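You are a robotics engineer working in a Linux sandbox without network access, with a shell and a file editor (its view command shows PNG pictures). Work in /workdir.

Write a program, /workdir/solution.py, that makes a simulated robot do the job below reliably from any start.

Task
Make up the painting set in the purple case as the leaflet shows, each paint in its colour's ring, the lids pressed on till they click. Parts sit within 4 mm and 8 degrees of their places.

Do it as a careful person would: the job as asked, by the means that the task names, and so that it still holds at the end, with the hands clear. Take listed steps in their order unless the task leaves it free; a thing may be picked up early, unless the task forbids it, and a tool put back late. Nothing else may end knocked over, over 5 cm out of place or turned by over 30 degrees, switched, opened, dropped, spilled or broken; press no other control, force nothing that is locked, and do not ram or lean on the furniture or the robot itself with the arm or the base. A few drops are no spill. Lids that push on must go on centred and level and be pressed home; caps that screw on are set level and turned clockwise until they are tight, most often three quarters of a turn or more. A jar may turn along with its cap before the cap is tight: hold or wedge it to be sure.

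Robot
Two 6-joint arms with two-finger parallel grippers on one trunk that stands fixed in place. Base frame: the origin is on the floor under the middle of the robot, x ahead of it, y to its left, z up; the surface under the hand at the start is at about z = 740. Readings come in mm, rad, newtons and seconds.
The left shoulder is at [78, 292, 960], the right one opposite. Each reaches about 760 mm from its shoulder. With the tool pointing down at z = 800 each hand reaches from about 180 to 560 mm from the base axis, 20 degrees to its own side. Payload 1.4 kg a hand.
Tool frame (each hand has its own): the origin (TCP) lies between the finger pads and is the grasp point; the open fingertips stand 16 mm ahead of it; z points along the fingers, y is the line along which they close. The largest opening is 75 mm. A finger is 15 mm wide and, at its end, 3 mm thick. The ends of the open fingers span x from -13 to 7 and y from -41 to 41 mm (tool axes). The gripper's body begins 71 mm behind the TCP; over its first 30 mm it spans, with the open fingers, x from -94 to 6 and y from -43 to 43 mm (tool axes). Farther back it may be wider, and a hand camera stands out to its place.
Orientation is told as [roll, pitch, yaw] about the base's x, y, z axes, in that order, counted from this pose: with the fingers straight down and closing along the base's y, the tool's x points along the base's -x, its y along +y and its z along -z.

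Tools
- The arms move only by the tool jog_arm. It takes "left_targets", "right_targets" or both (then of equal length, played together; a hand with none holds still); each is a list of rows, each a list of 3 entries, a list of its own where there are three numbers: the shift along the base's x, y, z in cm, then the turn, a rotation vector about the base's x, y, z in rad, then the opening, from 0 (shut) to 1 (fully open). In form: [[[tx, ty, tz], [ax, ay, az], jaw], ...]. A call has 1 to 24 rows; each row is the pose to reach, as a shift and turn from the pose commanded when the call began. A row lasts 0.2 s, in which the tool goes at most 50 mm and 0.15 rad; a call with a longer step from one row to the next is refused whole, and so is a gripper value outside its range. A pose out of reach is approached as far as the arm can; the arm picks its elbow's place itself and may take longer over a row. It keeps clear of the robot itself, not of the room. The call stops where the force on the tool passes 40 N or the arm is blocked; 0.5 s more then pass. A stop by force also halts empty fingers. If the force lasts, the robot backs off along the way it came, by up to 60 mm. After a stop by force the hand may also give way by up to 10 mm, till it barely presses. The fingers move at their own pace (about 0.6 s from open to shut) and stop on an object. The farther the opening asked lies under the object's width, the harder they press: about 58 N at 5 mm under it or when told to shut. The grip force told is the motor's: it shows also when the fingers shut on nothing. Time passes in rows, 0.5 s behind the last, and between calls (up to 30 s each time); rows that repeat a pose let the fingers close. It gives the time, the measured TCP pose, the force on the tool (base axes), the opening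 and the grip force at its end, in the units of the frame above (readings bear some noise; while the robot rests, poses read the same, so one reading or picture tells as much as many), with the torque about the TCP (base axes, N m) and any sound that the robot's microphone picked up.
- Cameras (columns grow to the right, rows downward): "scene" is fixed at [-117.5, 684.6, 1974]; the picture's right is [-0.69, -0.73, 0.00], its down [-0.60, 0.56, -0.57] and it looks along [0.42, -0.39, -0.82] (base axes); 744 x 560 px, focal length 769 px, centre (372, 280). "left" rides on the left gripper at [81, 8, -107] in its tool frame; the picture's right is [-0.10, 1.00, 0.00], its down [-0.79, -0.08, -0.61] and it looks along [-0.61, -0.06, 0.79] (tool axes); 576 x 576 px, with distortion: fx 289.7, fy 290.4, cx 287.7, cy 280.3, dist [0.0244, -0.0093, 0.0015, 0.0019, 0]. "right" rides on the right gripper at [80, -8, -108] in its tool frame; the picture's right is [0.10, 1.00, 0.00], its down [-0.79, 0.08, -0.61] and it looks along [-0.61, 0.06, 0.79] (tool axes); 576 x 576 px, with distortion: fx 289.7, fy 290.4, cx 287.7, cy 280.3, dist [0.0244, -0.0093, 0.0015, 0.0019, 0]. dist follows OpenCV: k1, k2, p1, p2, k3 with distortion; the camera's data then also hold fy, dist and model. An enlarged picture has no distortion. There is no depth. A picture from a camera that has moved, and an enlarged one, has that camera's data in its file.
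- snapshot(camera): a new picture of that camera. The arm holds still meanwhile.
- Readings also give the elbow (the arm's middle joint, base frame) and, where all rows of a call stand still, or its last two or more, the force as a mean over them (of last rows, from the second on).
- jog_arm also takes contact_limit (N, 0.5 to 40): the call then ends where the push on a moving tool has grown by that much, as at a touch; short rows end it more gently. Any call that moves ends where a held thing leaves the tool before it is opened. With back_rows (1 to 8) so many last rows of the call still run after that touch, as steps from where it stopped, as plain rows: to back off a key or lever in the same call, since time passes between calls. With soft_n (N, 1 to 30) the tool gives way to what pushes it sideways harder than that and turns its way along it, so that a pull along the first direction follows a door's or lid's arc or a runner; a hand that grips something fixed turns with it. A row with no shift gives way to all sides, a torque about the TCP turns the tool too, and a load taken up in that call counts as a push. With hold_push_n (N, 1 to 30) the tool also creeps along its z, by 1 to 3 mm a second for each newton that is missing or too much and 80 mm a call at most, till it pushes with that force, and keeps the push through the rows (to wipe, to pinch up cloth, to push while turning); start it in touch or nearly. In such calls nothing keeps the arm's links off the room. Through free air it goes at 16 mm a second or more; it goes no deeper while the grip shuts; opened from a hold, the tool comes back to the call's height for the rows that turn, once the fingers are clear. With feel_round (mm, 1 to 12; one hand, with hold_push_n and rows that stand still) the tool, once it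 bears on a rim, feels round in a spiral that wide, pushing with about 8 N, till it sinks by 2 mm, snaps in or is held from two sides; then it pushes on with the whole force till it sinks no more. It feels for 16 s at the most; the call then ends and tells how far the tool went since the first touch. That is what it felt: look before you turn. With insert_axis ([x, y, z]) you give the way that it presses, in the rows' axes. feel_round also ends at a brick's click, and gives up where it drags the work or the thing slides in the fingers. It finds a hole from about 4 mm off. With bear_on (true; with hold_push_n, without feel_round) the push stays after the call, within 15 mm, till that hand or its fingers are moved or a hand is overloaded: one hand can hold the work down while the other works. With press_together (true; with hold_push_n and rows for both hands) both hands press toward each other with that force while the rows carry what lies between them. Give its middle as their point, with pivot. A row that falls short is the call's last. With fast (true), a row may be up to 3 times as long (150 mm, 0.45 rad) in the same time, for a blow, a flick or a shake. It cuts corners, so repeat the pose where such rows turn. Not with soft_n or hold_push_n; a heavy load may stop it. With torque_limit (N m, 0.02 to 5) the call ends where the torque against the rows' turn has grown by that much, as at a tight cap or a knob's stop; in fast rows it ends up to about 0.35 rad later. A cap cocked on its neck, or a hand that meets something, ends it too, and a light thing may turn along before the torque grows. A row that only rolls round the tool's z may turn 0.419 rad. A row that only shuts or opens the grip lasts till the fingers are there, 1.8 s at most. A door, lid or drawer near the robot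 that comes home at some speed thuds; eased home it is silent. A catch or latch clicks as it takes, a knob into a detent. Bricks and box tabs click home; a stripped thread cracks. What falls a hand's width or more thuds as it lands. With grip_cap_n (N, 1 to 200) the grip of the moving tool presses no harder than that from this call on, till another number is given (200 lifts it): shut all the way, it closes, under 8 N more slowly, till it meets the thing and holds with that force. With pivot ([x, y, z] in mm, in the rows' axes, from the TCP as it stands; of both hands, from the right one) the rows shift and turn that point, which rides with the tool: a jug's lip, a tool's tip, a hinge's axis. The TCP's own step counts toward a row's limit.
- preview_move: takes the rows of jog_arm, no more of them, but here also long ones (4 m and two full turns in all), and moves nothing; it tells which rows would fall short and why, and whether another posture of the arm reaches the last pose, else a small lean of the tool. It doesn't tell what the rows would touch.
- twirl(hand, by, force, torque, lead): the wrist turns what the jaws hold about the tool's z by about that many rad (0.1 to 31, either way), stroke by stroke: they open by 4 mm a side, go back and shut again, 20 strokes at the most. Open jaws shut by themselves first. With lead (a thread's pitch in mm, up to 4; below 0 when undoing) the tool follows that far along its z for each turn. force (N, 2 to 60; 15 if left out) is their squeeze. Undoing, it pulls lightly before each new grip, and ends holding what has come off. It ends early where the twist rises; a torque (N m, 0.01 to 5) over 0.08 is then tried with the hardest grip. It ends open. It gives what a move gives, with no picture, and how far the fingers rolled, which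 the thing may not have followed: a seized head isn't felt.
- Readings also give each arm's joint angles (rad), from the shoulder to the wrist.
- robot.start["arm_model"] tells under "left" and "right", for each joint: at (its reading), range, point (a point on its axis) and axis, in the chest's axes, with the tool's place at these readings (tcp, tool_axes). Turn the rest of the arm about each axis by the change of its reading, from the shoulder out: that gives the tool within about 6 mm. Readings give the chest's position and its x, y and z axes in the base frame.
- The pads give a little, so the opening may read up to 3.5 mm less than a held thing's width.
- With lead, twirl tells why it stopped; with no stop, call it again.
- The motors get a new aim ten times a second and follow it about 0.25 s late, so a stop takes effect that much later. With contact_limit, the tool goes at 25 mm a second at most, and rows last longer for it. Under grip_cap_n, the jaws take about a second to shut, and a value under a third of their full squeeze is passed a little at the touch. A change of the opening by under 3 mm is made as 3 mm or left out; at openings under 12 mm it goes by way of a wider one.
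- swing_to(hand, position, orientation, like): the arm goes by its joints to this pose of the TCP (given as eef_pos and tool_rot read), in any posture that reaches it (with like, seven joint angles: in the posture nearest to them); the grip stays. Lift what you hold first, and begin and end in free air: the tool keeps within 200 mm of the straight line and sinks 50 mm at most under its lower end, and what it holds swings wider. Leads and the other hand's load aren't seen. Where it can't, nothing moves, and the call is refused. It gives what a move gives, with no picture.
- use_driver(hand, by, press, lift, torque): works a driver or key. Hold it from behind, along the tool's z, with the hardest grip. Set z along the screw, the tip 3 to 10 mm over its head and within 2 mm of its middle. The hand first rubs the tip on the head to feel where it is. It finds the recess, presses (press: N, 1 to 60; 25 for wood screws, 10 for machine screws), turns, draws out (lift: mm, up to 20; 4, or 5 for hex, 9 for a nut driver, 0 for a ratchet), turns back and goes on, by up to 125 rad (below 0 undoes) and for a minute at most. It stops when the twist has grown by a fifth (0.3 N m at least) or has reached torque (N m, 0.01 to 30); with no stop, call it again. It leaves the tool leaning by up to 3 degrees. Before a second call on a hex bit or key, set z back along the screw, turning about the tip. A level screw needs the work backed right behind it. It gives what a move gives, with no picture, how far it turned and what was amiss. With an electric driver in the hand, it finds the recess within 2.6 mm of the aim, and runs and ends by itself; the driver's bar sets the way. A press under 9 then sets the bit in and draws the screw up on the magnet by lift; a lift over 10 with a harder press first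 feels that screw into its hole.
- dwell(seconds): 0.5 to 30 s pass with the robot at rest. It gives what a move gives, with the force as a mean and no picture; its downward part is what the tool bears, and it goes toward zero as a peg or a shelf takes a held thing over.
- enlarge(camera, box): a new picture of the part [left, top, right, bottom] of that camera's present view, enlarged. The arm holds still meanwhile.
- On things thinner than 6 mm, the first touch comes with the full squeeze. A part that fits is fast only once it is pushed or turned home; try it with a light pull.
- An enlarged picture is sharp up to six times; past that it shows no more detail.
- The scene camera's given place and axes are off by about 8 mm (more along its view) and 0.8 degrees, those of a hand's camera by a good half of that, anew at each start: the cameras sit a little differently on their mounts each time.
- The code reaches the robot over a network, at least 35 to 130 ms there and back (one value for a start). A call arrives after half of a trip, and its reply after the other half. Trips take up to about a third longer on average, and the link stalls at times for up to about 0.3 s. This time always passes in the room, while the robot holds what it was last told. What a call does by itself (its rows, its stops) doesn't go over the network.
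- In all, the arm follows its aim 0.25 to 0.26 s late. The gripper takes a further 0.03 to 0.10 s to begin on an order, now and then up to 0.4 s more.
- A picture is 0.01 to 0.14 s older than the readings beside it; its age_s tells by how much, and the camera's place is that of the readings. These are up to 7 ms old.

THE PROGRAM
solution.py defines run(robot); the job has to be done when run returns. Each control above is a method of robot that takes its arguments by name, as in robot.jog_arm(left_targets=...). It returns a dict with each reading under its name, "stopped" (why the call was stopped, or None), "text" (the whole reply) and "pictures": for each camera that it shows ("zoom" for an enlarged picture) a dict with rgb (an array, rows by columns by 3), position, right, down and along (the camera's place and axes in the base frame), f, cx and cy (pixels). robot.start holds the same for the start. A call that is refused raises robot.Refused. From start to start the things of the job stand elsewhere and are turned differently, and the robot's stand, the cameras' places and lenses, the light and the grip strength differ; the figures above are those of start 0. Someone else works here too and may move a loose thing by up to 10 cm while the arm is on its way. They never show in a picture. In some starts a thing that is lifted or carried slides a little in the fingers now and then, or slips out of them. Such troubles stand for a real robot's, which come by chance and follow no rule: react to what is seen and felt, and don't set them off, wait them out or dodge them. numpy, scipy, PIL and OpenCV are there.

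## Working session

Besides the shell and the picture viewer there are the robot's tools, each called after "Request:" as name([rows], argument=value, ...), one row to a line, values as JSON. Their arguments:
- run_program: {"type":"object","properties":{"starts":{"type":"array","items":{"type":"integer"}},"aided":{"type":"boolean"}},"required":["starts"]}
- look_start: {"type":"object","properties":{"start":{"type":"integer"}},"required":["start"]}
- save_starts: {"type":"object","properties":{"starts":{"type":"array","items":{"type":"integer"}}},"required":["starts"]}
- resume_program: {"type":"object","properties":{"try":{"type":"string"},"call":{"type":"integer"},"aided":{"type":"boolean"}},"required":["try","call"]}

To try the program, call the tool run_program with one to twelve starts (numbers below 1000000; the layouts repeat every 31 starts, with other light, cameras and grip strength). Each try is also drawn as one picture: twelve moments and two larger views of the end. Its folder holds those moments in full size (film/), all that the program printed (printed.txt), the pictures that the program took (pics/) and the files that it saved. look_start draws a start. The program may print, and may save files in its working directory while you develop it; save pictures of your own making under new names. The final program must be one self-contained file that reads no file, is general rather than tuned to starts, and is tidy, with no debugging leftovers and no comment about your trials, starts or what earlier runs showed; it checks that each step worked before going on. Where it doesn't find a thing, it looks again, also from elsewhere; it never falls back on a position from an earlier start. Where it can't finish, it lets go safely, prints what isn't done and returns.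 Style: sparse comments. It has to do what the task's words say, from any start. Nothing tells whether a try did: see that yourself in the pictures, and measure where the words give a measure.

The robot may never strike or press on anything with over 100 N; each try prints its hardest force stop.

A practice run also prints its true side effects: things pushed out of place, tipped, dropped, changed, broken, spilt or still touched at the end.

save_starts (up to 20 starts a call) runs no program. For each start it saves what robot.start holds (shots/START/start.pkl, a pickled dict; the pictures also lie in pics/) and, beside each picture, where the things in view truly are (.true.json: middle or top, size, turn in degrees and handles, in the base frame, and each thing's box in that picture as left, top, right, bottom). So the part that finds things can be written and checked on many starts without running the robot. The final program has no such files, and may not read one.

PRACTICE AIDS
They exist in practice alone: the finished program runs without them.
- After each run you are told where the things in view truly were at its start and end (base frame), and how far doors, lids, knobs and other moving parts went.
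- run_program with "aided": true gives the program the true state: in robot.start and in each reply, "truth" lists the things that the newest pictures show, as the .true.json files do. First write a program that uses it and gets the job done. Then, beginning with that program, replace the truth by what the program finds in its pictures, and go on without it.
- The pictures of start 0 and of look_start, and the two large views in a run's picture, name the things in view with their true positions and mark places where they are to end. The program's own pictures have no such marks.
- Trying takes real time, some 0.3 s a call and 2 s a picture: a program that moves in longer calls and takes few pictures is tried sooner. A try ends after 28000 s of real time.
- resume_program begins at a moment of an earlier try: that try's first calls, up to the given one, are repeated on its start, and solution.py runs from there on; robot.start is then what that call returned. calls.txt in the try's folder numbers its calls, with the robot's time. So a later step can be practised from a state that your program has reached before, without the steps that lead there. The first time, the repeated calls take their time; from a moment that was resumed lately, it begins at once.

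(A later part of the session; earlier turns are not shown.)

```bash
cd /workdir && cat src/57_plan.py src/55_world.py
```

```text
HEADINGS = np.arange(36) * 10 * DEG
TILTS = np.array([0, 10, 19, 27, 34, 40, 45, 49, 52, 55, 58, 60, -14, -26, -36]) * DEG
PAD = resample(np.array([[5.7, 16.3], [-6.5, 16.3], [-46, -27.5], [5.7, -27.5]]), 0.5)
# A grip is rated with the whole pad and with parts of it, as the hand may stand high or off its mark.
SPANS = np.array([[-1, 1], [-1, 0.4], [-0.4, 1], [-1.2, 0], [0, 1.2]])
STOPOVER, STRETCHED = 9.0, 8.0
RELEASE = 8.0


def pad_span(tilt, height):
    """From the TCP: the pad's lowest level, and how far back and ahead it reaches within `height` above that."""
    Q = np.insert(PAD, 1, 0, axis=1) @ attitude(0, tilt).T
    low = Q[:, 2].min()
    x = Q[Q[:, 2] <= low + height, 0]
    return low, x.min(), x.max()


def pinch(P, N, back, ahead):
    """For pads from x = back to ahead closing along y: the middle, the width and how askew the contacts push."""
    inside = (P[:, 0] > back) & (P[:, 0] < ahead)
    if inside.sum() < 8:
        return 0.0, 0.0, np.pi
    P, N = P[inside], N[inside]
    touch = [s * P[:, 1] > (s * P[:, 1]).max() - 0.35 for s in (1, -1)]
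    width, (a, b) = np.ptp(P[:, 1]), [P[t, 0] for t in touch]
    skew = np.arctan2(max(a.min() - b.max(), b.min() - a.max(), 0), width)
    slope = max(np.arcsin(max(N[t, 0].min(), -N[t, 0].max(), 0)) for t in touch)
    return (P[:, 1].max() + P[:, 1].min()) / 2, width, max(skew, 0.7 * slope)


class Grasps:
    """The ways to hold a part, as arrays; `pose` is the tool in the part's frame."""

    def __init__(self, model):
        rows = list(self.of_brush() if model.name == "brush" else self.of_upright(model))
        self.pose, self.heading, self.tilt, self.width, self.opening, self.cost = map(np.array, zip(*rows))
        if model.name == "brush":
            self.twins = pose((0, 0, 5)) @ pose(R=ry(np.arange(-6, 7) * 12 * DEG)) @ pose((0, 0, -5))
        else:
            n = model.symmetry or len(HEADINGS)
            self.twins = flat(0, 0, np.arange(n) * 2 * np.pi / n, 0)

    @staticmethod
    def of_brush():
        for i in (9, 27):
            for j, tilt in enumerate(TILTS[:8]):
                low, back, ahead = pad_span(tilt, 4)
                for lean in np.arange(-4, 5) * 12 * DEG:
                    G = pose((0, 0, 5), rz(HEADINGS[i]) @ rx(lean)) @ pose((-(back + ahead) / 2, 0, -3.5 - low),
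                                                                          attitude(0, tilt))
                    yield G, i, j, 10.0, 24.0, (lean / 0.5) ** 2

    @staticmethod
    def of_upright(model):
        rim, foot = resample(model.rim, 0.5), 3.0 if model.name == "lid" else 12.0 if model.name in PAINTS else 7.0
        for j, tilt in enumerate(TILTS):
            low, back, ahead = pad_span(tilt, min(model.height - 1.5 - foot, 9))
            _, far_back, far_ahead = pad_span(tilt, model.height + 2 - foot)
            half = min((ahead - back) / 2, 11)
            middle = back + half
            for i, heading in enumerate(HEADINGS):
                P, N = rim @ rz(heading)[:2, :2], outward(rim) @ rz(heading)[:2, :2]
                options = []
                for shift in np.arange(-9, 10, 1.5) if model.symmetry else (0,):
                    pinches = [pinch(P, N, *span) for span in shift + half * SPANS]
                    askew = np.array([p[2] for p in pinches]) / (DEG * np.array([18, 18, 18, 26, 26]))
                    options.append(((askew ** 2).sum() + (shift / 12) ** 2, shift, *pinches[0][:2]))
                cost, shift, y, width = min(options)
                x = shift - middle
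                swept = P[(P[:, 0] > x + far_back - 3) & (P[:, 0] < x + far_ahead + 3), 1]
                if cost < 4:
                    yield (pose(R=rz(heading)) @ pose((x, y, foot - low), attitude(0, tilt)), i, j, width,
                           min(2 * abs(swept - y).max() + 14, 75), cost + 2 * (tilt < 0))


class Move:
    """One pick and place: `grasp` is the tool in the part's frame; `goal` is a pose in the case or on the table."""

    def __init__(self, hand, grasps, i, goal, place, cost):
        self.hand, self.index, self.goal, self.place, self.cost = hand, i, goal, place, cost
        self.grasp, self.width, self.opening = grasps.pose[i], grasps.width[i], grasps.opening[i]


class Drag:
    """Shut fingertips, GAP mm over a part's top at `grasp` in its frame, bear on it and draw it along by `pull`."""
    GAP, STROKE, FORCE = 4.0, 13.0, 3.0
    index, opening, place = None, 0.0, None

    def __init__(self, hand, grasp, pull, cost):
        self.hand, self.grasp, self.pull, self.cost = hand, grasp, pull, cost


class Planner:
    def __init__(self, world):
        self.world, self.cal = world, world.cal
        self.grasps = {}

    def points(self, hand, T, opening, margin=0.0):
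        P, side = hand_points(self.cal.mount(hand))
        spread = (np.asarray(opening)[..., None] * side / 2)[..., None] * T[..., None, :3, 1]
        return apply(T, P) + spread - margin * (side == 0)[:, None] * UP

    def maps(self, part):
        H = self.world.heights(part)
        return H, cv2.dilate(H, disc(1.5)), cv2.dilate(H, disc(4))

    def strain(self, hand, T, opening, maps, margin=2.0):
        """The cost of standing at tool poses: infinite out of reach or in collision.

        All but the fingers keep `margin` mm over things."""
        shape, T = T.shape[:-2], T.reshape(-1, 4, 4)
        opening, cost = np.broadcast_to(opening, shape).ravel(), np.full(len(T), np.inf)
        q, spare = inverse(hand, inv(self.cal.base(hand)) @ T)
        i = np.flatnonzero((spare > 0.5) & (q > LOW - 0.15).all(1) & (q < HIGH + 0.15).all(1))
        q, spare[i] = self.cal.joints(hand, T[i])
        both = np.array([q, self.cal.joints(hand, raised(T[i], 50))[0]])
        room = np.delete(np.minimum(both - LOW, HIGH - both), 2, axis=2).min((0, 2), initial=9)
        ok = (room > 0.03) & (spare[i] > 0.5) & (q[:, 2] < 2.6) & (crowding(forward(hand, q)) == 0)
        i, room = i[ok], room[ok]
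        for k in range(0, len(i), 2000):
            some = i[k:k + 2000]
            P = self.points(hand, T[some], opening[some], margin)
            tight, wide = [self.world.clearance(H, P) for H in maps[1:]]
            cost[some] = np.where(tight < 0, np.inf, 2.0 * (wide < 0) + (2 - tight).clip(0))
        tilt = np.arccos((-T[i, 2, 2]).clip(-1, 1))
        cost[i] += (tilt / 0.75) ** 4 + 4 * (1 - room / 0.25).clip(0) ** 2 + 6 * (1 - spare[i] / 20).clip(0) ** 3
        return cost.reshape(shape)

    def plan(self, part, places, busy=None, before=None):
        """The first move of the cheapest way into one of the places, by way of the table where need be."""
        model, case, maps = part.model, self.cal.case(), self.maps(part)
        if model.name not in self.grasps:
            self.grasps[model.name] = Grasps(model)
        g = self.grasps[model.name]
        goals = np.concatenate([home(model, place) @ g.twins for place in places])
        around = [H + min(part.pose[2, 3] - self.world.ground(model, part.pose), 0) for H in maps]
        take, leave, target = {}, {}, {}
        for hand in SIDE:
            T = part.pose @ g.pose
            take[hand] = self.strain(hand, T, g.opening, around) + g.cost + 1.0 * (hand != busy) + part.wariness(T)
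            if before:
                take[hand] += 8 * ((np.arange(len(T)) != before.index) | (hand != before.hand))
            kinds = np.flatnonzero((g.heading == 0) | bool(model.symmetry))
            T = raised(case @ goals, short_of_home(model))[:, None] @ g.pose[kinds]
            cost = 2 * self.strain(hand, T, g.width[kinds] + (2 if model.name == "brush" else RELEASE), maps, 4)
            tilt = TILTS[g.tilt[kinds]]
            cost += len(part.tried) * (tilt / 0.5) ** 2 + (tilt / DEG - 48).clip(0)
            leave[hand], target[hand] = np.full(len(g.pose), np.inf), np.zeros((len(g.pose), 2), int)
            if model.symmetry:
                leave[hand][kinds], target[hand][kinds, 0] = cost.min(0), cost.argmin(0)
            else:
                for n, k in enumerate(kinds):
                    alike = g.tilt == g.tilt[k]
                    leave[hand][alike], target[hand][alike, 0] = cost[:, n].min(), cost[:, n].argmin()
                    target[hand][alike, 1] = g.heading[alike]
        moves = []
        for hand in SIDE:
            i = (take[hand] + leave[hand]).argmin()
            k, back = target[hand][i]
            moves.append(Move(hand, g, i, goals[k] @ flat(0, 0, -HEADINGS[back], 0), places[k // len(g.twins)],
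                              take[hand][i] + leave[hand][i]))
        if min(m.cost for m in moves) > STOPOVER:
            moves += self.by_table(model, g, maps, take, leave)
        best, easiest = min(moves, key=lambda m: m.cost), min(cost.min() for cost in take.values())
        if model.name != "brush" and easiest > STRETCHED and (part.range > 620 or np.isinf(best.cost)):
            drag = min((self.drag(hand, part, around) for hand in SIDE), key=lambda m: m.cost + 2 * (m.hand != busy))
            best = drag if drag.cost < easiest + 3 else best
        return best if np.isfinite(best.cost) else None

    def by_table(self, model, g, maps, take, leave):
        spots = self.world.bare_spots(maps[0], model.radius + 12)
        if not len(spots):
            return []
        turned = (np.arange(len(HEADINGS))[:, None] + g.heading) % len(HEADINGS)
        costs = {}
        for hand in SIDE:
            table = np.full((len(spots), len(HEADINGS), len(TILTS)), np.inf, np.float32)
            for j in set(g.tilt):
                alike = np.flatnonzero(g.tilt == j)
                i = alike[g.cost[alike].argmin()]
                T = flat(spots[:, :1], spots[:, 1:], HEADINGS - HEADINGS[g.heading[i]]) @ g.pose[i]
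                table[:, :, j] = self.strain(hand, T, g.opening[alike].max(), maps)
            costs[hand] = table[:, turned, g.tilt]
        to_go = dict(leave)
        for _ in range(3):
            onward = np.min([(costs[h] + to_go[h] + g.cost).min(2) for h in SIDE], 0) + STOPOVER
            via = {h: (costs[h] + onward[..., None]).reshape(-1, len(g.pose)) for h in SIDE}
            to_go = {h: np.minimum(leave[h], via[h].min(0)) for h in SIDE}
        moves = []
        for hand in SIDE:
            total = take[hand] + via[hand].min(0)
            i = total.argmin()
            spot, k = divmod(via[hand][:, i].argmin(), len(HEADINGS))
            moves.append(Move(hand, g, i, flat(*spots[spot], HEADINGS[k]), None, total[i]))
        return moves

    def refuge(self, hand, part, held):
        """The easiest pose on the table in which to set the held part down."""
        maps = self.maps(part)
        spots = self.world.bare_spots(maps[0], part.model.radius + 12)
        goals = np.r_[part.pose[None], flat(spots[:, :1], spots[:, 1:], HEADINGS).reshape(-1, 4, 4)]
        cost = self.strain(hand, goals @ inv(held), RELEASE + 2 * abs(held[1, 3]) + 2 * part.model.radius, maps)
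        return goals[np.argmin(cost + norm(goals[:, :2, 3] - part.xy) / 100)]

    def drag(self, hand, part, maps):
        """The best way to draw a part toward an arm, if possible by its far edge. The hand lies on its side."""
        model, inward = part.model, unit((root(hand) - part.pose[:3, 3]) * [1, 1, 0])
        azimuth, slants = np.arctan2(-inward[1], -inward[0]), np.arange(45, 73, 3) * DEG
        R = np.concatenate([attitude(azimuth + s * np.pi / 2, 0, -s * slants) for s in (1, -1)])
        tips = R[:, :, 2] * 16.3 - R[:, :, 1] * np.sign(R[:, 2:, 1]) * 2.7
        rim, best = lifted(model.rim, 0) @ part.pose[:3, :3].T, Drag(hand, None, None, np.inf)
        for angle, (beyond, doubt) in itertools.product(np.array([0, 25, -25, 50, -50]) * DEG, ((5, 0), (2, 2), (-6, 7))):
            pull = rz(angle) @ inward
            path = pose(np.linspace(0, 3 * Drag.STROKE, 5)[:, None] * pull)
            if self.world.clearance(maps[0], apply(path, part.pose[:3, 3] + 1.15 * rim + 1.5 * UP)).min() < 0:
                continue
            edge = (rim[abs(rim @ np.cross(UP, pull)) < 5] @ -pull).max()
            T = pose(part.pose[:3, 3] + UP * model.height - (edge + beyond) * pull - tips, R)
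            cost = self.strain(hand, path[:, None] @ T, 0.0, maps, 4).max(0) + doubt + (angle / 0.5) ** 2 + part.wariness(T)
            if cost.min() < best.cost:
                best = Drag(hand, inv(part.pose) @ raised(T[cost.argmin()], Drag.GAP), pull, cost.min())
        return best


def short_of_home(model):
    """How far above its end a part is let go, so that the fingers stay off the case."""
    return 3.0 if model.name in FIGURES or model.name == "brush" else 0.0


COUNTS = {"lid": len(PAINTS), "brush": len(SLOTS)}
LID_ON, BRUSH_REST = FLOOR + 20.5, 12.0


def home(model, place):
    """Where a part ends, in the case's frame."""
    return flat(*{**FIGURES, **PAINTS, **SLOTS}[place], 0, LID_ON if model.name == "lid" else FLOOR)


class Part:
    """`pose` is None while it is not known where the part lies; `near` is where it was last."""

    def __init__(self, model):
        self.model, self.pose, self.place, self.near = model, None, None, None
        self.setbacks, self.tried = 0, []

    def lose(self):
        if self.pose is not None:
            self.near, self.pose, self.place = self.xy, None, None

    @property
    def xy(self):
        return self.pose[:2, 3]

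    @property
    def range(self):
        return min(norm(self.xy - root(hand)[:2]) for hand in SIDE)

    def wariness(self, T):
        """A cost for tool poses that are turned like those which have failed on this part."""
        return sum(3 * np.exp(10 * ((T[:, :3, :3] * R).sum((1, 2)) - 3)) for R in self.tried)


def level(T):
    return flat(*T[:2, 3], yaw_of(T), T[2, 3])


def rectangle(x0, x1, y0, y1):
    return np.array([[x0, y0, 0], [x1, y0, 0], [x1, y1, 0], [x0, y1, 0]], float)


def disc(radius):
    n = int(radius)
    return (norm(vec(*np.mgrid[-n:n + 1, -n:n + 1])) <= radius).astype(np.uint8)


class World:
    """The table as seen so far: its bare places, the leaflet, the brushes' rest and the parts."""
    LOW, HIGH, CELL = np.array([0.0, -800.0]), np.array([1100.0, 900.0]), 2.0

    def __init__(self, cal):
        self.cal, self.rests, self.leaflet = cal, {}, None
        self.kit = [Part(model) for name, model in MODELS.items() for _ in range(COUNTS.get(name, 1))]
        self.grid = vec(*np.meshgrid(*[np.arange(a, b, self.CELL) for a, b in zip(self.LOW, self.HIGH)]))
        self.seen, self.green, self.pale, self.dark = np.zeros((4,) + self.grid.shape[:2], bool)
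        self.mat = np.zeros(self.grid.shape[:2], np.float32)

    @property
    def parts(self):
        return [p for p in self.kit if p.pose is not None]

    def cell(self, P):
        return (P[..., :2] - self.LOW) / self.CELL

    def on_case(self, P, margin=0.0):
        case = self.cal.case()
        return (abs((P[..., :2] - case[:2, 3]) @ case[:2, :2]) < [160 + margin, 104 + margin]).all(-1)

    def behind_leaflet(self, P):
        if self.leaflet is None:
            return np.full(P.shape[:-1], -1.0)
        Q = (P[..., :2] - self.leaflet[:2, 3]) @ self.leaflet[:2, :2]
        return np.where(abs(Q[..., 1]) < 225, Q[..., 0], -1.0)

    def chart(self, view, cam):
        logs, shown, P = view.plan_view(cam, TABLE, self.LOW, self.HIGH, self.CELL)
        shown &= norm(P[..., :2] - cam[:2, 3]) < 2.2 * (cam[2, 3] - TABLE)
        light, plain = logs.mean(-1) - view.light, abs(greenness(logs) - 0.02) < 0.065
        self.seen |= shown
        self.green |= shown & table_green(logs)
        self.pale |= shown & plain & (light > -0.7)
        self.dark |= shown & plain & (light < -0.8)
        dark = cv2.morphologyEx((self.dark & ~self.green).astype(np.float32), cv2.MORPH_OPEN, disc(5))
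        self.mat = 3 * cv2.morphologyEx(dark, cv2.MORPH_CLOSE, disc(20))

    def unseen(self, xy):
        """How many cells round a spot have not shown in any picture."""
        return (~self.seen & (norm(self.grid - xy) < 150)).sum()

    def find_leaflet(self):
        """Its foot is the long border between the table and paper behind the case."""
        side = (self.pale & ~self.green).astype(np.float32)[::2, ::2] - self.green[::2, ::2]
        P = self.grid[::2, ::2]
        d = P - self.cal.case()[:2, 3]
        allowed = (d[..., 0] > 120) & (d[..., 0] < 420) & (abs(d[..., 1]) < 160)
        best = 0.45
        for yaw in np.arange(-14, 15, 2) * DEG:
            Q = vec(*np.meshgrid(np.arange(-80, 81, 4), np.arange(-216, 217, 4))) @ rz(yaw)[:2, :2]
            template = (np.sign(Q[..., 0]) * (abs(Q) < [18, 205]).all(-1)).astype(np.float32)
            score = cv2.filter2D(side, -1, template / abs(template).sum()) * allowed
            if score.max() > best:
                best, self.leaflet = score.max(), flat(*P.reshape(-1, 2)[score.argmax()], yaw)

    def grounds(self, model, xy):
        """The heights at which the foot of a part may lie here, the likeliest first."""
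        if self.on_case(xy):
            under = [(p.model, self.pose_of(p)) for p in self.parts if p.place]
            return [TABLE + FOAM] + [T[2, 3] + m.height for m, T in under if norm(T[:2, 3] - xy) < 22]
        z = TABLE + float(sample(self.mat, self.cell(xy)[None, None])[0, 0])
        return [TABLE + BRUSH_REST, z] if model.name == "brush" else [z]

    def ground(self, model, T):
        return min(self.grounds(model, T[:2, 3]), key=lambda z: abs(z - T[2, 3]))

    def heights(self, without=None):
        """How high things stand over the table, cell by cell."""
        H = np.maximum(self.mat, (1.8 * self.behind_leaflet(self.grid)).clip(0, 320).astype(np.float32))

        def draw(T, P, height):
            cv2.fillPoly(H, [np.round(self.cell(apply(T, P)) * 8).astype(np.int32)], float(height), shift=3)

        for T in self.rests.values():
            draw(T, rectangle(-22, 22, -45, 51), 5)
            draw(T, rectangle(-22, 22, -40, -26), 14)
            draw(T, rectangle(-22, 22, 28, 42), 14)
        case = self.cal.case()
        draw(case, rectangle(-160, 160, -104, 104), RIM)
        draw(case, rectangle(-153, 153, -97, 97), FOAM)
        for slot in SLOTS:
            draw(case, lifted(CASE.holes[slot], 0), FLOOR)
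        for part in sorted(self.parts, key=lambda p: self.pose_of(p)[2, 3] + p.model.height):
            if part is not without:
                T = self.pose_of(part)
                draw(T, lifted(part.model.rim, 0), T[2, 3] - TABLE + part.model.height + 1)
        return H

    def pose_of(self, part):
        return self.cal.case() @ home(part.model, part.place) if part.place else part.pose

    def clearance(self, H, P):
        """The least height of each set of points over the map H."""
        i = self.cell(P).round().astype(int)
        under = H[i[..., 1].clip(0, H.shape[0] - 1), i[..., 0].clip(0, H.shape[1] - 1)]
        return (P[..., 2] - TABLE - under).min(-1)

    def bare_spots(self, H, radius):
        bare = cv2.morphologyEx(self.green.astype(np.uint8), cv2.MORPH_CLOSE, disc(16)) & (H == 0)
        room = cv2.distanceTransform(bare.astype(np.uint8), cv2.DIST_L2, 5)[::5, ::5] * self.CELL
        P = self.grid[::5, ::5]
        room[(P[..., 0] > 660) | (abs(P[..., 1]) > 600)] = 0
        spots = []
        while room.max() > radius:
            spots.append(P.reshape(-1, 2)[np.minimum(room, radius + 35).argmax()])
            room[norm(P - spots[-1]) < 45] = 0
        return np.reshape(spots, (-1, 2))

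    def loose(self, name=None):
        return [p for p in self.parts if not p.place and name in (None, p.model.name)]

    def lost(self, name=None):
        return [p for p in self.kit if p.pose is None and name in (None, p.model.name)]

    def places(self, name):
        """The places that are ready for such a part."""
        taken = [p.place for p in self.kit if p.model.name == name]
        pots = [p.place for p in self.kit if p.place and p.model.name in PAINTS]
        return [p for p in {"brush": SLOTS, "lid": pots}.get(name, [name]) if p not in taken]

    def put(self, part, T):
        """Takes note of where a part lies, and of the rest under a brush."""
        part.pose = level(T)
        if part.model.name == "brush" and not self.on_case(part.xy, 20) and T[2, 3] > TABLE + BRUSH_REST - 4:
            self.rests[part] = part.pose

    def absorb(self, fit):
        """Takes a sighting as the known part nearest to it, or as one that was missing."""
        T, name = fit.pose, fit.model.name
        here = [p for p in self.loose() if norm(p.xy - T[:2, 3]) < (30 if p.model is fit.model else 20)]
        same = [p for p in here if p.model is fit.model] + self.lost(name)
        if name not in COUNTS and fit.share > 0.7:
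            same += self.loose(name)
        if same:
            for part in here:
                part.lose()
            self.put(same[0], T)
```

```bash
cd /workdir && cat src/10_base.py src/40_arm.py; cat dev/st.py dev/st2.py dev/nn.sh dev/cl.py dev/tr.py; ls runs | tail -30
```

```text
import contextlib
import copy
import itertools

import numpy as np
import cv2
from scipy.optimize import least_squares
from scipy.spatial.transform import Rotation

TABLE = 740.0
SIDE = {"left": 1.0, "right": -1.0}
DOWN = np.diag([-1.0, 1.0, -1.0])
DEG = np.pi / 180
UP = np.array([0.0, 0.0, 1.0])


def turn(axis, a):
    R = np.zeros(np.shape(a) + (3, 3))
    i, j = (axis + 1) % 3, (axis + 2) % 3
    R[..., axis, axis] = 1
    R[..., i, i] = R[..., j, j] = np.cos(a)
    R[..., j, i], R[..., i, j] = np.sin(a), -np.sin(a)
    return R


def rx(a):
    return turn(0, a)


def ry(a):
    return turn(1, a)


def rz(a):
    return turn(2, a)


def expm(v):
    return cv2.Rodrigues(np.asarray(v, float))[0]


def logm(R):
    return Rotation.from_matrix(R).as_rotvec()


def vec(*parts):
    return np.stack(np.broadcast_arrays(*parts), -1).astype(float)


def pose(p=(0, 0, 0), R=np.eye(3)):
    T = np.zeros(np.broadcast_shapes(np.shape(p)[:-1], R.shape[:-2]) + (4, 4))
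    T[..., :3, :3], T[..., :3, 3], T[..., 3, 3] = R, p, 1
    return T


def flat(x, y, yaw=0.0, z=TABLE):
    return pose(vec(x, y, z), rz(yaw))


def raised(T, dz):
    return pose(vec(0, 0, dz)) @ T


def inv(T):
    R = T[..., :3, :3].swapaxes(-1, -2)
    return pose(-(R @ T[..., :3, 3:])[..., 0], R)


def apply(T, P):
    if T.ndim == 2:
        return np.asarray(P) @ T[:3, :3].T + T[:3, 3]
    return np.asarray(P) @ T[..., :3, :3].swapaxes(-1, -2) + T[..., None, :3, 3]


def nudged(T, x):
    """T shifted by x[:3] and turned about its own origin by x[3:], both in the outer frame."""
    return pose(T[:3, 3] + x[:3], expm(x[3:]) @ T[:3, :3])


def between(A, B):
    return np.r_[B[:3, 3] - A[:3, 3], logm(B[:3, :3] @ A[:3, :3].T)]


def yaw_of(T):
    return np.arctan2(T[..., 1, 0] - T[..., 0, 1], T[..., 0, 0] + T[..., 1, 1])


def wrap(a, period=2 * np.pi):
    return (a + period / 2) % period - period / 2


def norm(v):
    return np.linalg.norm(v, axis=-1)


def unit(v):
    return v / (norm(v)[..., None] + 1e-12)


def lifted(P, z):
    return np.c_[P, np.broadcast_to(z, len(P))]


def circle(r, n=48):
    a = np.arange(n) * 2 * np.pi / n
    return r * np.c_[np.cos(a), np.sin(a)]


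def resample(P, step):
    Q = np.r_[P, P[:1]]
    s = np.r_[0, np.cumsum(norm(np.diff(Q, axis=0)))]
    t = np.linspace(0, s[-1], int(round(s[-1] / step)), endpoint=False)
    return np.c_[np.interp(t, s, Q[:, 0]), np.interp(t, s, Q[:, 1])]


def outward(P):
    t = unit(np.roll(P, -1, 0) - np.roll(P, 1, 0))
    return np.c_[t[:, 1], -t[:, 0]]


def outline(text):
    return np.array(text.split(), float).reshape(-1, 2) / 10




LOW = np.array([-2.58, -1.53, 0.27, -1.53, 0.06, -2.05])
HIGH = np.array([3.0, 2.05, 3.05, 1.53, 3.08, 2.05])
TOOL = np.array([44.0, 0.0, 166.3])
PARKED = np.array([-1.75, -0.5, 2.0, 1.5, np.pi / 2, 0.0])
STRAIGHT, FOLD = np.arctan2(60, 245), np.array([0, -0.489, 1, -0.511, 0, 0])
FLEX = np.array([0.0, 0.036, 0.023, 0.64, 1.25, 0.0]) * DEG


def root(hand):
    return np.array([60.0, 300.0 * SIDE[hand], 960.0])


def links(hand, q):
    s = SIDE[hand]
    steps = [pose(root(hand), rz(-s * q[..., 0])), pose((20, 0, 0), ry(q[..., 1])), pose((0, 0, 264), ry(q[..., 2])),
             pose((-60, 0, 245), ry(q[..., 3])), pose((0, 0, 74), rx(-s * (q[..., 4] - np.pi / 2))),
             pose(R=rz(-s * q[..., 5])) @ pose(TOOL)]
    for i in range(1, 6):
        steps[i] = steps[i - 1] @ steps[i]
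    return steps


def forward(hand, q):
    return links(hand, q)[-1]


def inverse(hand, T):
    """Joint angles for tool poses, and by how many mm the stretched arm would overreach them."""
    s, R = SIDE[hand], T[..., :3, :3]
    w = T[..., :3, 3] - R @ TOOL - root(hand)
    azimuth = np.arctan2(w[..., 1], w[..., 0])
    M = rz(-azimuth) @ R
    pitch, side = np.arctan2(M[..., 0, 2], M[..., 2, 2]) % (2 * np.pi), -np.arcsin(M[..., 1, 2].clip(-1, 1))
    N = rx(-side) @ ry(-pitch) @ M
    u, v = norm(w[..., :2]) - 20 - 74 * np.sin(pitch), w[..., 2] - 74 * np.cos(pitch)
    upper, fore = 264.0, np.hypot(60, 245)
    bend = np.arccos(((u * u + v * v - upper ** 2 - fore ** 2) / (2 * upper * fore)).clip(-1, 1))
    q2 = np.arctan2(u, v) - np.arctan2(fore * np.sin(bend), upper + fore * np.cos(bend))
    q3 = bend + STRAIGHT
    q = vec(-s * azimuth, q2, q3, pitch - q2 - q3, np.pi / 2 - s * side, -s * np.arctan2(N[..., 1, 0], N[..., 0, 0]))
    return q, upper + fore - np.hypot(u, v)


def flex(hand, q):
    """How far the links' weight bends each joint beyond its reading."""
    L = links(hand, q)
    joints = [T[..., :3, 3] for T in L]
    middles = [(A + B) / 2 for A, B in zip(joints[1:4], joints[2:5])]
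    middles += [(L[4] @ [0, 0, 20, 1])[..., :3], (L[5] @ [-39, 0, -96, 1])[..., :3]]
    bent = np.zeros(q.shape)
    for j in range(1, 5):
        lever = sum(w * (p - joints[j]) for p, w in zip(middles[j - 1:], (11.8, 9.8, 4.4, 3.9, 5.9)[j - 1:]))
        axis = -SIDE[hand] * L[j][..., :3, 0] if j == 4 else L[j][..., :3, 1]
        bent[..., j] = (np.cross(lever, -UP) * axis).sum(-1) / 1000 * FLEX[j]
    return bent


def crowding(T):
    """By how many mm a read tool pose must go forward for the hand to clear the robot's own body."""
    P = apply(T, [[x, y, -67] for x in (-86, 0) for y in (-55, 55)] + [[80, 0, -108]])
    beyond = (P[..., 2] - [900, 900, 900, 900, 880]).clip(0) + (abs(P[..., 1]) - 500).clip(0)
    return ([176, 176, 176, 176, 200] - 3 * beyond - P[..., 0]).max(-1).clip(0)


def attitude(heading, tilt=0.0, lean=0.0):
    """The tool's axes: facing `heading`, the closing line leaning, the fingers tilted forward about it."""
    return rz(heading) @ rx(lean) @ ry(-tilt) @ DOWN


def polar(hand, T):
    """A tool pose as radius, azimuth, height, heading off the azimuth, tilt and lean of the closing line."""
    d, R = T[:3, 3] - root(hand), T[:3, :3] @ DOWN
    azimuth, heading = np.arctan2(d[1], d[0]), np.arctan2(-R[0, 1], R[1, 1])
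    return np.array([norm(d[:2]), azimuth, T[2, 3], wrap(heading - azimuth), np.arctan2(R[2, 0], R[2, 2]),
                     np.arcsin(R[2, 1])])


def from_polar(hand, c):
    r, azimuth, z, heading, tilt, lean = np.moveaxis(c, -1, 0)
    p = vec(r * np.cos(azimuth) + root(hand)[0], r * np.sin(azimuth) + root(hand)[1], z)
    return pose(p, attitude(azimuth + heading, tilt, lean))


def sweep(hand, A, B, n):
    """Poses from A to B, straight but for keeping off the arm's base; what is level at both ends stays level."""
    c = np.linspace(polar(hand, A), polar(hand, B), n)
    d = np.linspace(A[:2, 3], B[:2, 3], n) - root(hand)[:2]
    c[:, 0], c[:, 1] = np.maximum(norm(d), min(c[0, 0], c[-1, 0], 400)), np.arctan2(d[:, 1], d[:, 0])
    return from_polar(hand, c)


class Calibration:
    """A Kalman filter for the arms' true joint zeros, bases and camera mounts, the scene camera and the case."""
    PART = {"left": slice(0, 17), "right": slice(17, 34), "scene": slice(34, 40), "case": slice(40, 43)}

    def __init__(self, mounts):
        self.mounts = mounts
        arm = np.r_[np.array([1.8, 0.6, 0.8, 3, 2.5, 2.5]) * DEG, 24, 22, 3, 0.25 * DEG, 0.35 * DEG,
                    [4.5] * 3, [0.4 * DEG] * 3]
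        self.cov = np.diag(np.r_[arm, arm, [12.0] * 3, [1.0 * DEG] * 3, 0, 0, 0] ** 2)
        self.x = np.zeros(43)
        self.x[[1, 18]], self.x[[10, 27]] = 0.65 * DEG, -1.0 * DEG

    def of(self, name, x=None):
        return (self.x if x is None else x)[self.PART[name]]

    def base(self, hand, x=None):
        return nudged(pose(root(hand)), np.r_[self.of(hand, x)[6:11], 0]) @ pose(-root(hand))

    def offsets(self, hand, q, x=None):
        return self.of(hand, x)[:6] + flex(hand, q)

    def shortfall(self, hand, q, x=None):
        """The reach, in mm, that the nearly straight arm lacks; it goes with the wrist's offset."""
        return abs(209 * self.of(hand, x)[3] * np.cos(q[..., 0]) + 2.5)

    def tool(self, hand, q, x=None):
        q = q + self.offsets(hand, q, x)
        bend = q[..., 2] - STRAIGHT
        truly = np.sqrt(bend ** 2 + (self.shortfall(hand, q, x) / 129) ** 2 / (bend ** 2 + 0.0155))
        return self.base(hand, x) @ forward(hand, q + (truly - bend)[..., None] * FOLD)

    def joints(self, hand, T):
        """Joint readings for true tool poses, and how many mm of reach are left there."""
        q, spare = inverse(hand, inv(self.base(hand)) @ T)
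        short, truly = self.shortfall(hand, q), q[..., 2] - STRAIGHT
        u = np.maximum(truly ** 2 + 0.0155, short / 64.5)
        bend = np.sqrt(np.maximum((u + np.sqrt((u ** 2 - (short / 64.5) ** 2).clip(0))) / 2 - 0.0155, 0.0144))
        q = q + (bend - truly)[..., None] * FOLD
        return q - self.offsets(hand, q), spare - np.maximum(short - 1, 1)

    def mount(self, hand, x=None):
        return nudged(self.mounts[hand], self.of(hand, x)[11:])

    def camera(self, view, x=None):
        if view.name == "scene":
            return nudged(view.given, self.of("scene", x))
        read = view.given @ inv(self.mounts[view.name])
        return self.tool(view.name, view.q, x) @ inv(forward(view.name, view.q)) @ read @ self.mount(view.name, x)

    def case(self, x=None):
        return flat(*self.of("case", x))

    def loosen_case(self, mm):
        self.cov[40:, 40:] += np.diag([mm, mm, mm / 120]) ** 2

    def learn(self, name, predict, seen, information, noise):
        """Takes in a seen pose; gives how many spreads it lay off the prediction."""
        cov = np.linalg.inv(information + stiffness(100, 30)) + np.linalg.inv(noise)
        x = self.x
        for _ in range(3):
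            T = predict(x)
            J = np.zeros((6, len(x)))
            for i in np.r_[self.PART[name], self.PART["case"]]:
                J[:, i] = between(T, predict(x + 1e-5 * (np.arange(len(x)) == i))) / 1e-5
            off = between(T, seen) + J @ (x - self.x)
            S = J @ self.cov @ J.T + cov
            surprise = np.sqrt(off @ np.linalg.solve(S, off) / 6)
            gain = self.cov @ J.T @ np.linalg.inv(S + cov * max(surprise ** 2 / 4 - 1, 0))
            x = self.x + gain @ off
        self.x, self.cov = x, self.cov - gain @ J @ self.cov
        self.cov = (self.cov + self.cov.T) / 2
        return surprise
"""st.py RUNPREFIX : strokes per insertion"""
import sys,re,glob,collections
out=collections.defaultdict(list)
for d in sorted(glob.glob('/workdir/runs/'+sys.argv[1]+'*')):
    seq=[]
    for l in open(d+'/notes.txt'):
        m=re.match(r'\[(\d+)\] EDGE (\w+).* end \[(.*?)\]',l)
        if m:
            k=m[2] if m[2] not in('red','yellow','green','blue','pink') else 'pot'
            seq.append((k,float(m[3].split()[2])))
    s=collections.defaultdict(str)
    for k,z in seq: s[k]+='+' if z<-6 else 'o' if z<-3.2 else '.'
    print(d.split('/')[-1].ljust(13),' '.join(f'{k[:4]}:{v}' for k,v in sorted(s.items())))
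"""st2.py PREFIX.. : stroke success by kind and tilt"""
import sys,re,glob,collections,numpy as np
np.set_printoptions(suppress=True,precision=1,linewidth=190)
rows=[]
for p in sys.argv[1:]:
  for d in sorted(glob.glob('/workdir/runs/'+p+'*')):
    k=0
    for l in open(d+'/notes.txt'):
        m=re.match(r'\[(\d+)\] PLAN (\w+) \[.*?\] (\w+) ([-\d.]+) (.*) ([\d.]+)',l)
        if m: tilt=float(m[4]); hand=m[3]; k=0; cost=float(m[6])
        m=re.match(r'\[(\d+)\] EDGE (\w+) off \[(.*?)\].*miss \[(.*?)\] u \[(.*?)\] end \[(.*?)\]',l)
        if m:
            kind=m[2] if m[2] in('lid','brush') else 'pot' if m[2] in('red','yellow','green','blue','pink') else 'fig'
            off,miss,u,end=[np.array(m[i].split(),float) for i in (3,4,5,6)]
            v=np.array([-u[1],u[0]]); rows.append((kind,tilt,k,end[2]<-3.2,end[:2]@u,end[:2]@v,end[2],u[0],d.split('/')[-1],int(m[1]),m[2],off,miss,cost)); k+=1
for kind in('fig','brush','pot','lid'):
    for lo,hi in((0,12),(12,30),(30,42),(42,47),(47,53),(53,61)):
        r=[x for x in rows if x[0]==kind and lo<=x[1]<hi]
        if not r: continue
        f=[x for x in r if x[2]==0]; ok=np.array([x[4:7] for x in r if x[3]]).reshape(-1,3)
        print(kind,lo,hi,'first',sum(x[3] for x in f),'/',len(f),'later',sum(x[3] for x in r if x[2]),'/',len(r)-len(f),'ok end mean',ok.mean(0),'sd',ok.std(0))
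for x in rows:
    if not x[3] and len(sys.argv)<3: print(x[8][4:],x[9],x[10],x[1],x[2],'ux',x[7],'end u,v,z',np.array(x[4:7]),'off',x[11],'miss',x[12])
#!/bin/bash
# nn.sh RUN a b : notes between two calls
awk -F'[][]' -v a=$2 -v b=$3 '$2>=a && $2<=b' /workdir/runs/$1/notes.txt | cut -c1-${4:-200}
"""cl.py RUN a b : the calls"""
import sys; sys.path.insert(0,'/workdir/dev')
from rp import *
R=Run(sys.argv[1])
for n in range(int(sys.argv[2]),int(sys.argv[3])+1):
    if n not in R.L: break
    l=R.L[n]; kw=dict(l['kw']); r=l['r']
    if l['call']=='enlarge': print(n,'enlarge',kw['camera']); continue
    h=kw.get('hand') or ('left' if 'left_targets' in kw else 'right'); rows=kw.pop(h+'_targets',None)
    kw.pop('like',0); kw.pop('orientation',0); kw.pop('hand',0)
    if 'position' in kw: kw['position']=np.round(kw['position'],1).tolist()
    print(n,l['call'][:5],h[0],rows and f"{len(rows)}r {np.array(rows[-1][0])*10} jaw{rows[-1][2]*75:.0f}",kw or '','|',r[h+'_eef_pos'],r[h+'_force'],r[h+'_opening'],f"t{r['clock']}",tail(r)[:110])
"""tr.py RUN: changes in the true state along an aided run"""
import sys; sys.path.insert(0,'/workdir/dev')
from rec import *; import glob
d=glob.glob('/workdir/runs/'+sys.argv[1]+'*')[0]; seen={}
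for l in load(d):
    for t in l.get('r',{}).get('truth') or []:
        k=t['name']; v=tuple(t['centre'])+(t['yaw'],)
        if len(sys.argv)>2 and not any(a in k for a in sys.argv[2:]): continue
        if v not in seen.setdefault(k,[]):
            if seen[k]: print(l['n'],k,v,{a:b for a,b in t.items() if a not in('name','centre','yaw','box','size')})
            seen[k].append(v)
021_start6
021_start9
022_start1
022_start10
022_start12
022_start2
022_start3
022_start4
022_start8
022_start9
023_start13
023_start16
023_start17
023_start5
024_start0
024_start10
024_start13
024_start16
024_start17
024_start19
024_start23
024_start26
024_start28
024_start4
024_start5
024_start7
025_start0
025_start10
025_start4
025_start5
```

```bash
cd /workdir && bash dev/nn.sh 025_start10 85 135 260; python3 dev/cl.py 025_start10 92 124
```

```text
[87] lying lid [ 3.  -3.4 -0.9] 739.13 0.82 0.82 1.00
[88] lying lid [ 0.   0.1 -0. ] 739.12 0.82 0.83 1.00
[88] PLAN lid [ 361.9 -263.5] left 52.00 red 25.54
[90] confirm lid [ 0.1 -0.2  0.2] [-0.3  0.   0. ] 0.33 0.86 1.00
[90] around [-0.9  0.2 -1.5] -0.86 [-0.1  0.1  0.1] miss [-1.   0.4 -1.7] [ 0.5 -1.   2.1]
[91] gripped 34.00 34.97 20.60
[92] in hand [-0.2  0.5  0.7] [-0.4 -0.2  0. ] 0.38 0.77 2
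[92] sides [inf 4.1]
[95] in hand [-0.3  0.2 -0. ] [0. 0. 0.] 0.86 0.95 0
[96] case left 156 0.96 0.69
[96] poise [ 1.5 -2.   3.4] [-0.  -0.2 -0.1] miss [ 0.9 -0.6  2.6]
[96] confirm red [-0.3  0.2 -0.2] [ 0. -0. -0.] 0.85 0.86 0.88
[106] ROWS lid V0 tilt 52 ux -0.90 
[106] sides [inf 5.1]
[108] in hand [-0.3  0.2  0. ] [ 0.2  0.6 -0. ] 0.89 0.91 0
[109] case left 149 0.96 0.55
[109] poise [ 1.9 -1.7  2.4] [-0.3 -0.7 -0. ] miss [ 1.6 -1.3  2.1]
[109] confirm red [-0.4  0.1 -0.1] [ 0. -0. -0.] 0.88 0.85 0.85
[122] ROWS lid V1 tilt 52 ux -0.90 
[122] sides [inf 4.2]
[124] in hand [ 0.2 -0.1  0. ] [0.3 0.6 0. ] 0.94 0.94 2
[125] case left 154 0.99 0.87
[125] poise [ 1.6 -1.8 -0.3] [-0.3 -0.3 -0.1] miss [ 0.4 -0.8 -0. ]
[125] confirm red [ 0.3  0.5 -0.1] [ 0.   0.2 -0. ] 0.77 0.88 0.61
[135] ROWS lid V0 tilt 52 ux -0.90 
[135] sides [inf inf]
[135] sides [inf 3.8]
92 enlarge left
93 jog_a l 24r [307.9 299.1  33.9] jaw0  | [676.6, 59.9, 786.7] [-3.2, 1.4, 0.6] 34.2 t192.1 
94 jog_a l 1r [-0.4 -0.2 -1. ] jaw0  | [676.1, 59.9, 785.6] [-1.2, 1.8, 0.2] 34.2 t192.9 
95 enlarge left
96 enlarge left
97 jog_a l 9r [  1.8  -2.  -11.1] jaw0  | [679.6, 58.1, 777.9] [1.0, 0.6, -0.3] 34.2 t196.0 
98 jog_a l 1r [ 4.7 -2.   4.7] jaw0  | [682.6, 56.9, 778.7] [-4.8, 2.6, 0.8] 34.2 t196.8 
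99 jog_a l 1r [ 2.8 -1.2  2.3] jaw0  | [684.7, 54.5, 780.7] [-11.9, 5.0, 2.4] 34.2 t197.6 
100 jog_a l 1r [0. 0. 0.] jaw0  | [685.2, 54.6, 781.8] [-3.8, 1.3, 0.5] 34.2 t198.4 
101 jog_a l 1r [-0.5  0.2 -1.9] jaw0  | [685.4, 55.1, 780.0] [-9.5, 4.4, 1.1] 34.2 t199.2 
102 jog_a l 1r [ 0.1 -0.  -2. ] jaw0  | [684.7, 53.7, 779.1] [-5.1, 1.9, 0.7] 34.2 t200.0 
103 jog_a l 1r [ 0.6 -0.3 -1.8] jaw0  | [686.9, 53.1, 779.0] [-10.2, 3.6, 1.7] 34.2 t200.8 
104 jog_a l 1r [ 2.  -0.7 -1.3] jaw0  | [684.2, 55.6, 766.5] [2.0, -1.2, -0.9] 34.2 t201.6 
105 jog_a l 1r [-1.9  0.9  8.3] jaw0  | [687.1, 52.4, 781.1] [-3.0, 1.9, 1.1] 34.2 t202.6 
106 jog_a l 1r [-2.4  1.  -1.4] jaw0  | [685.0, 54.1, 781.1] [11.0, -4.4, -1.1] 34.2 t203.7 
107 jog_a l 14r [-7.   3.4  2.7] jaw0  | [675.4, 60.0, 784.8] [-2.2, 0.4, 0.3] 34.2 t207.2 
108 enlarge left
109 enlarge left
110 jog_a l 9r [  1.4  -1.3 -11.5] jaw0  | [678.1, 58.5, 773.9] [-3.3, 1.6, 2.4] 34.2 t210.4 
111 jog_a l 1r [-5.2  2.1 -9. ] jaw0  | [677.2, 57.9, 772.3] [-2.5, 0.6, 1.4] 34.2 t211.2 
112 jog_a l 1r [-3.1  1.2 -5.5] jaw0  | [677.2, 57.9, 771.4] [-1.4, 1.8, 1.4] 34.2 t212.0 
113 jog_a l 1r [ 3.5 -1.5  3.3] jaw0  | [677.8, 57.3, 771.1] [2.6, -0.3, 0.5] 34.2 t212.8 
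114 jog_a l 1r [ 2.1 -0.9  1.3] jaw0  | [678.0, 57.2, 769.8] [6.0, -1.2, -0.5] 34.2 t213.6 
115 jog_a l 1r [ 1.3 -0.6  1.2] jaw0  | [678.6, 56.7, 769.9] [6.6, -2.3, -1.5] 34.2 t214.6 
116 jog_a l 1r [0. 0. 0.] jaw0  | [678.7, 57.0, 769.4] [-2.0, 1.2, 0.6] 34.2 t215.3 
117 jog_a l 1r [0.3 0.1 0.6] jaw0  | [679.1, 56.6, 769.6] [1.1, 0.9, 1.5] 34.2 t216.1 
118 jog_a l 1r [ 0.4 -0.2  0.8] jaw0  | [679.5, 56.4, 770.3] [-5.3, 1.7, 0.9] 34.2 t216.9 
119 jog_a l 1r [ 0.4 -0.2 -0.4] jaw0  | [680.6, 56.1, 770.2] [-3.3, 1.7, 1.1] 34.2 t217.7 
120 jog_a l 1r [ 3.7 -1.4  0.6] jaw0  | [675.5, 60.1, 756.3] [10.3, -4.1, -2.4] 34.2 t218.5 
121 jog_a l 1r [ 1.6 -0.5 12. ] jaw0  | [685.3, 54.1, 781.2] [-3.0, 1.3, 1.7] 34.2 t219.4 
122 jog_a l 1r [ 3.3 -1.3  3.6] jaw0  | [687.6, 52.8, 782.0] [11.8, -3.9, -2.1] 34.2 t220.3 
123 jog_a l 13r [-8.2  3.9  4.2] jaw0  | [678.6, 58.7, 789.0] [0.3, 0.8, -0.3] 34.2 t223.6 
124 enlarge left
```

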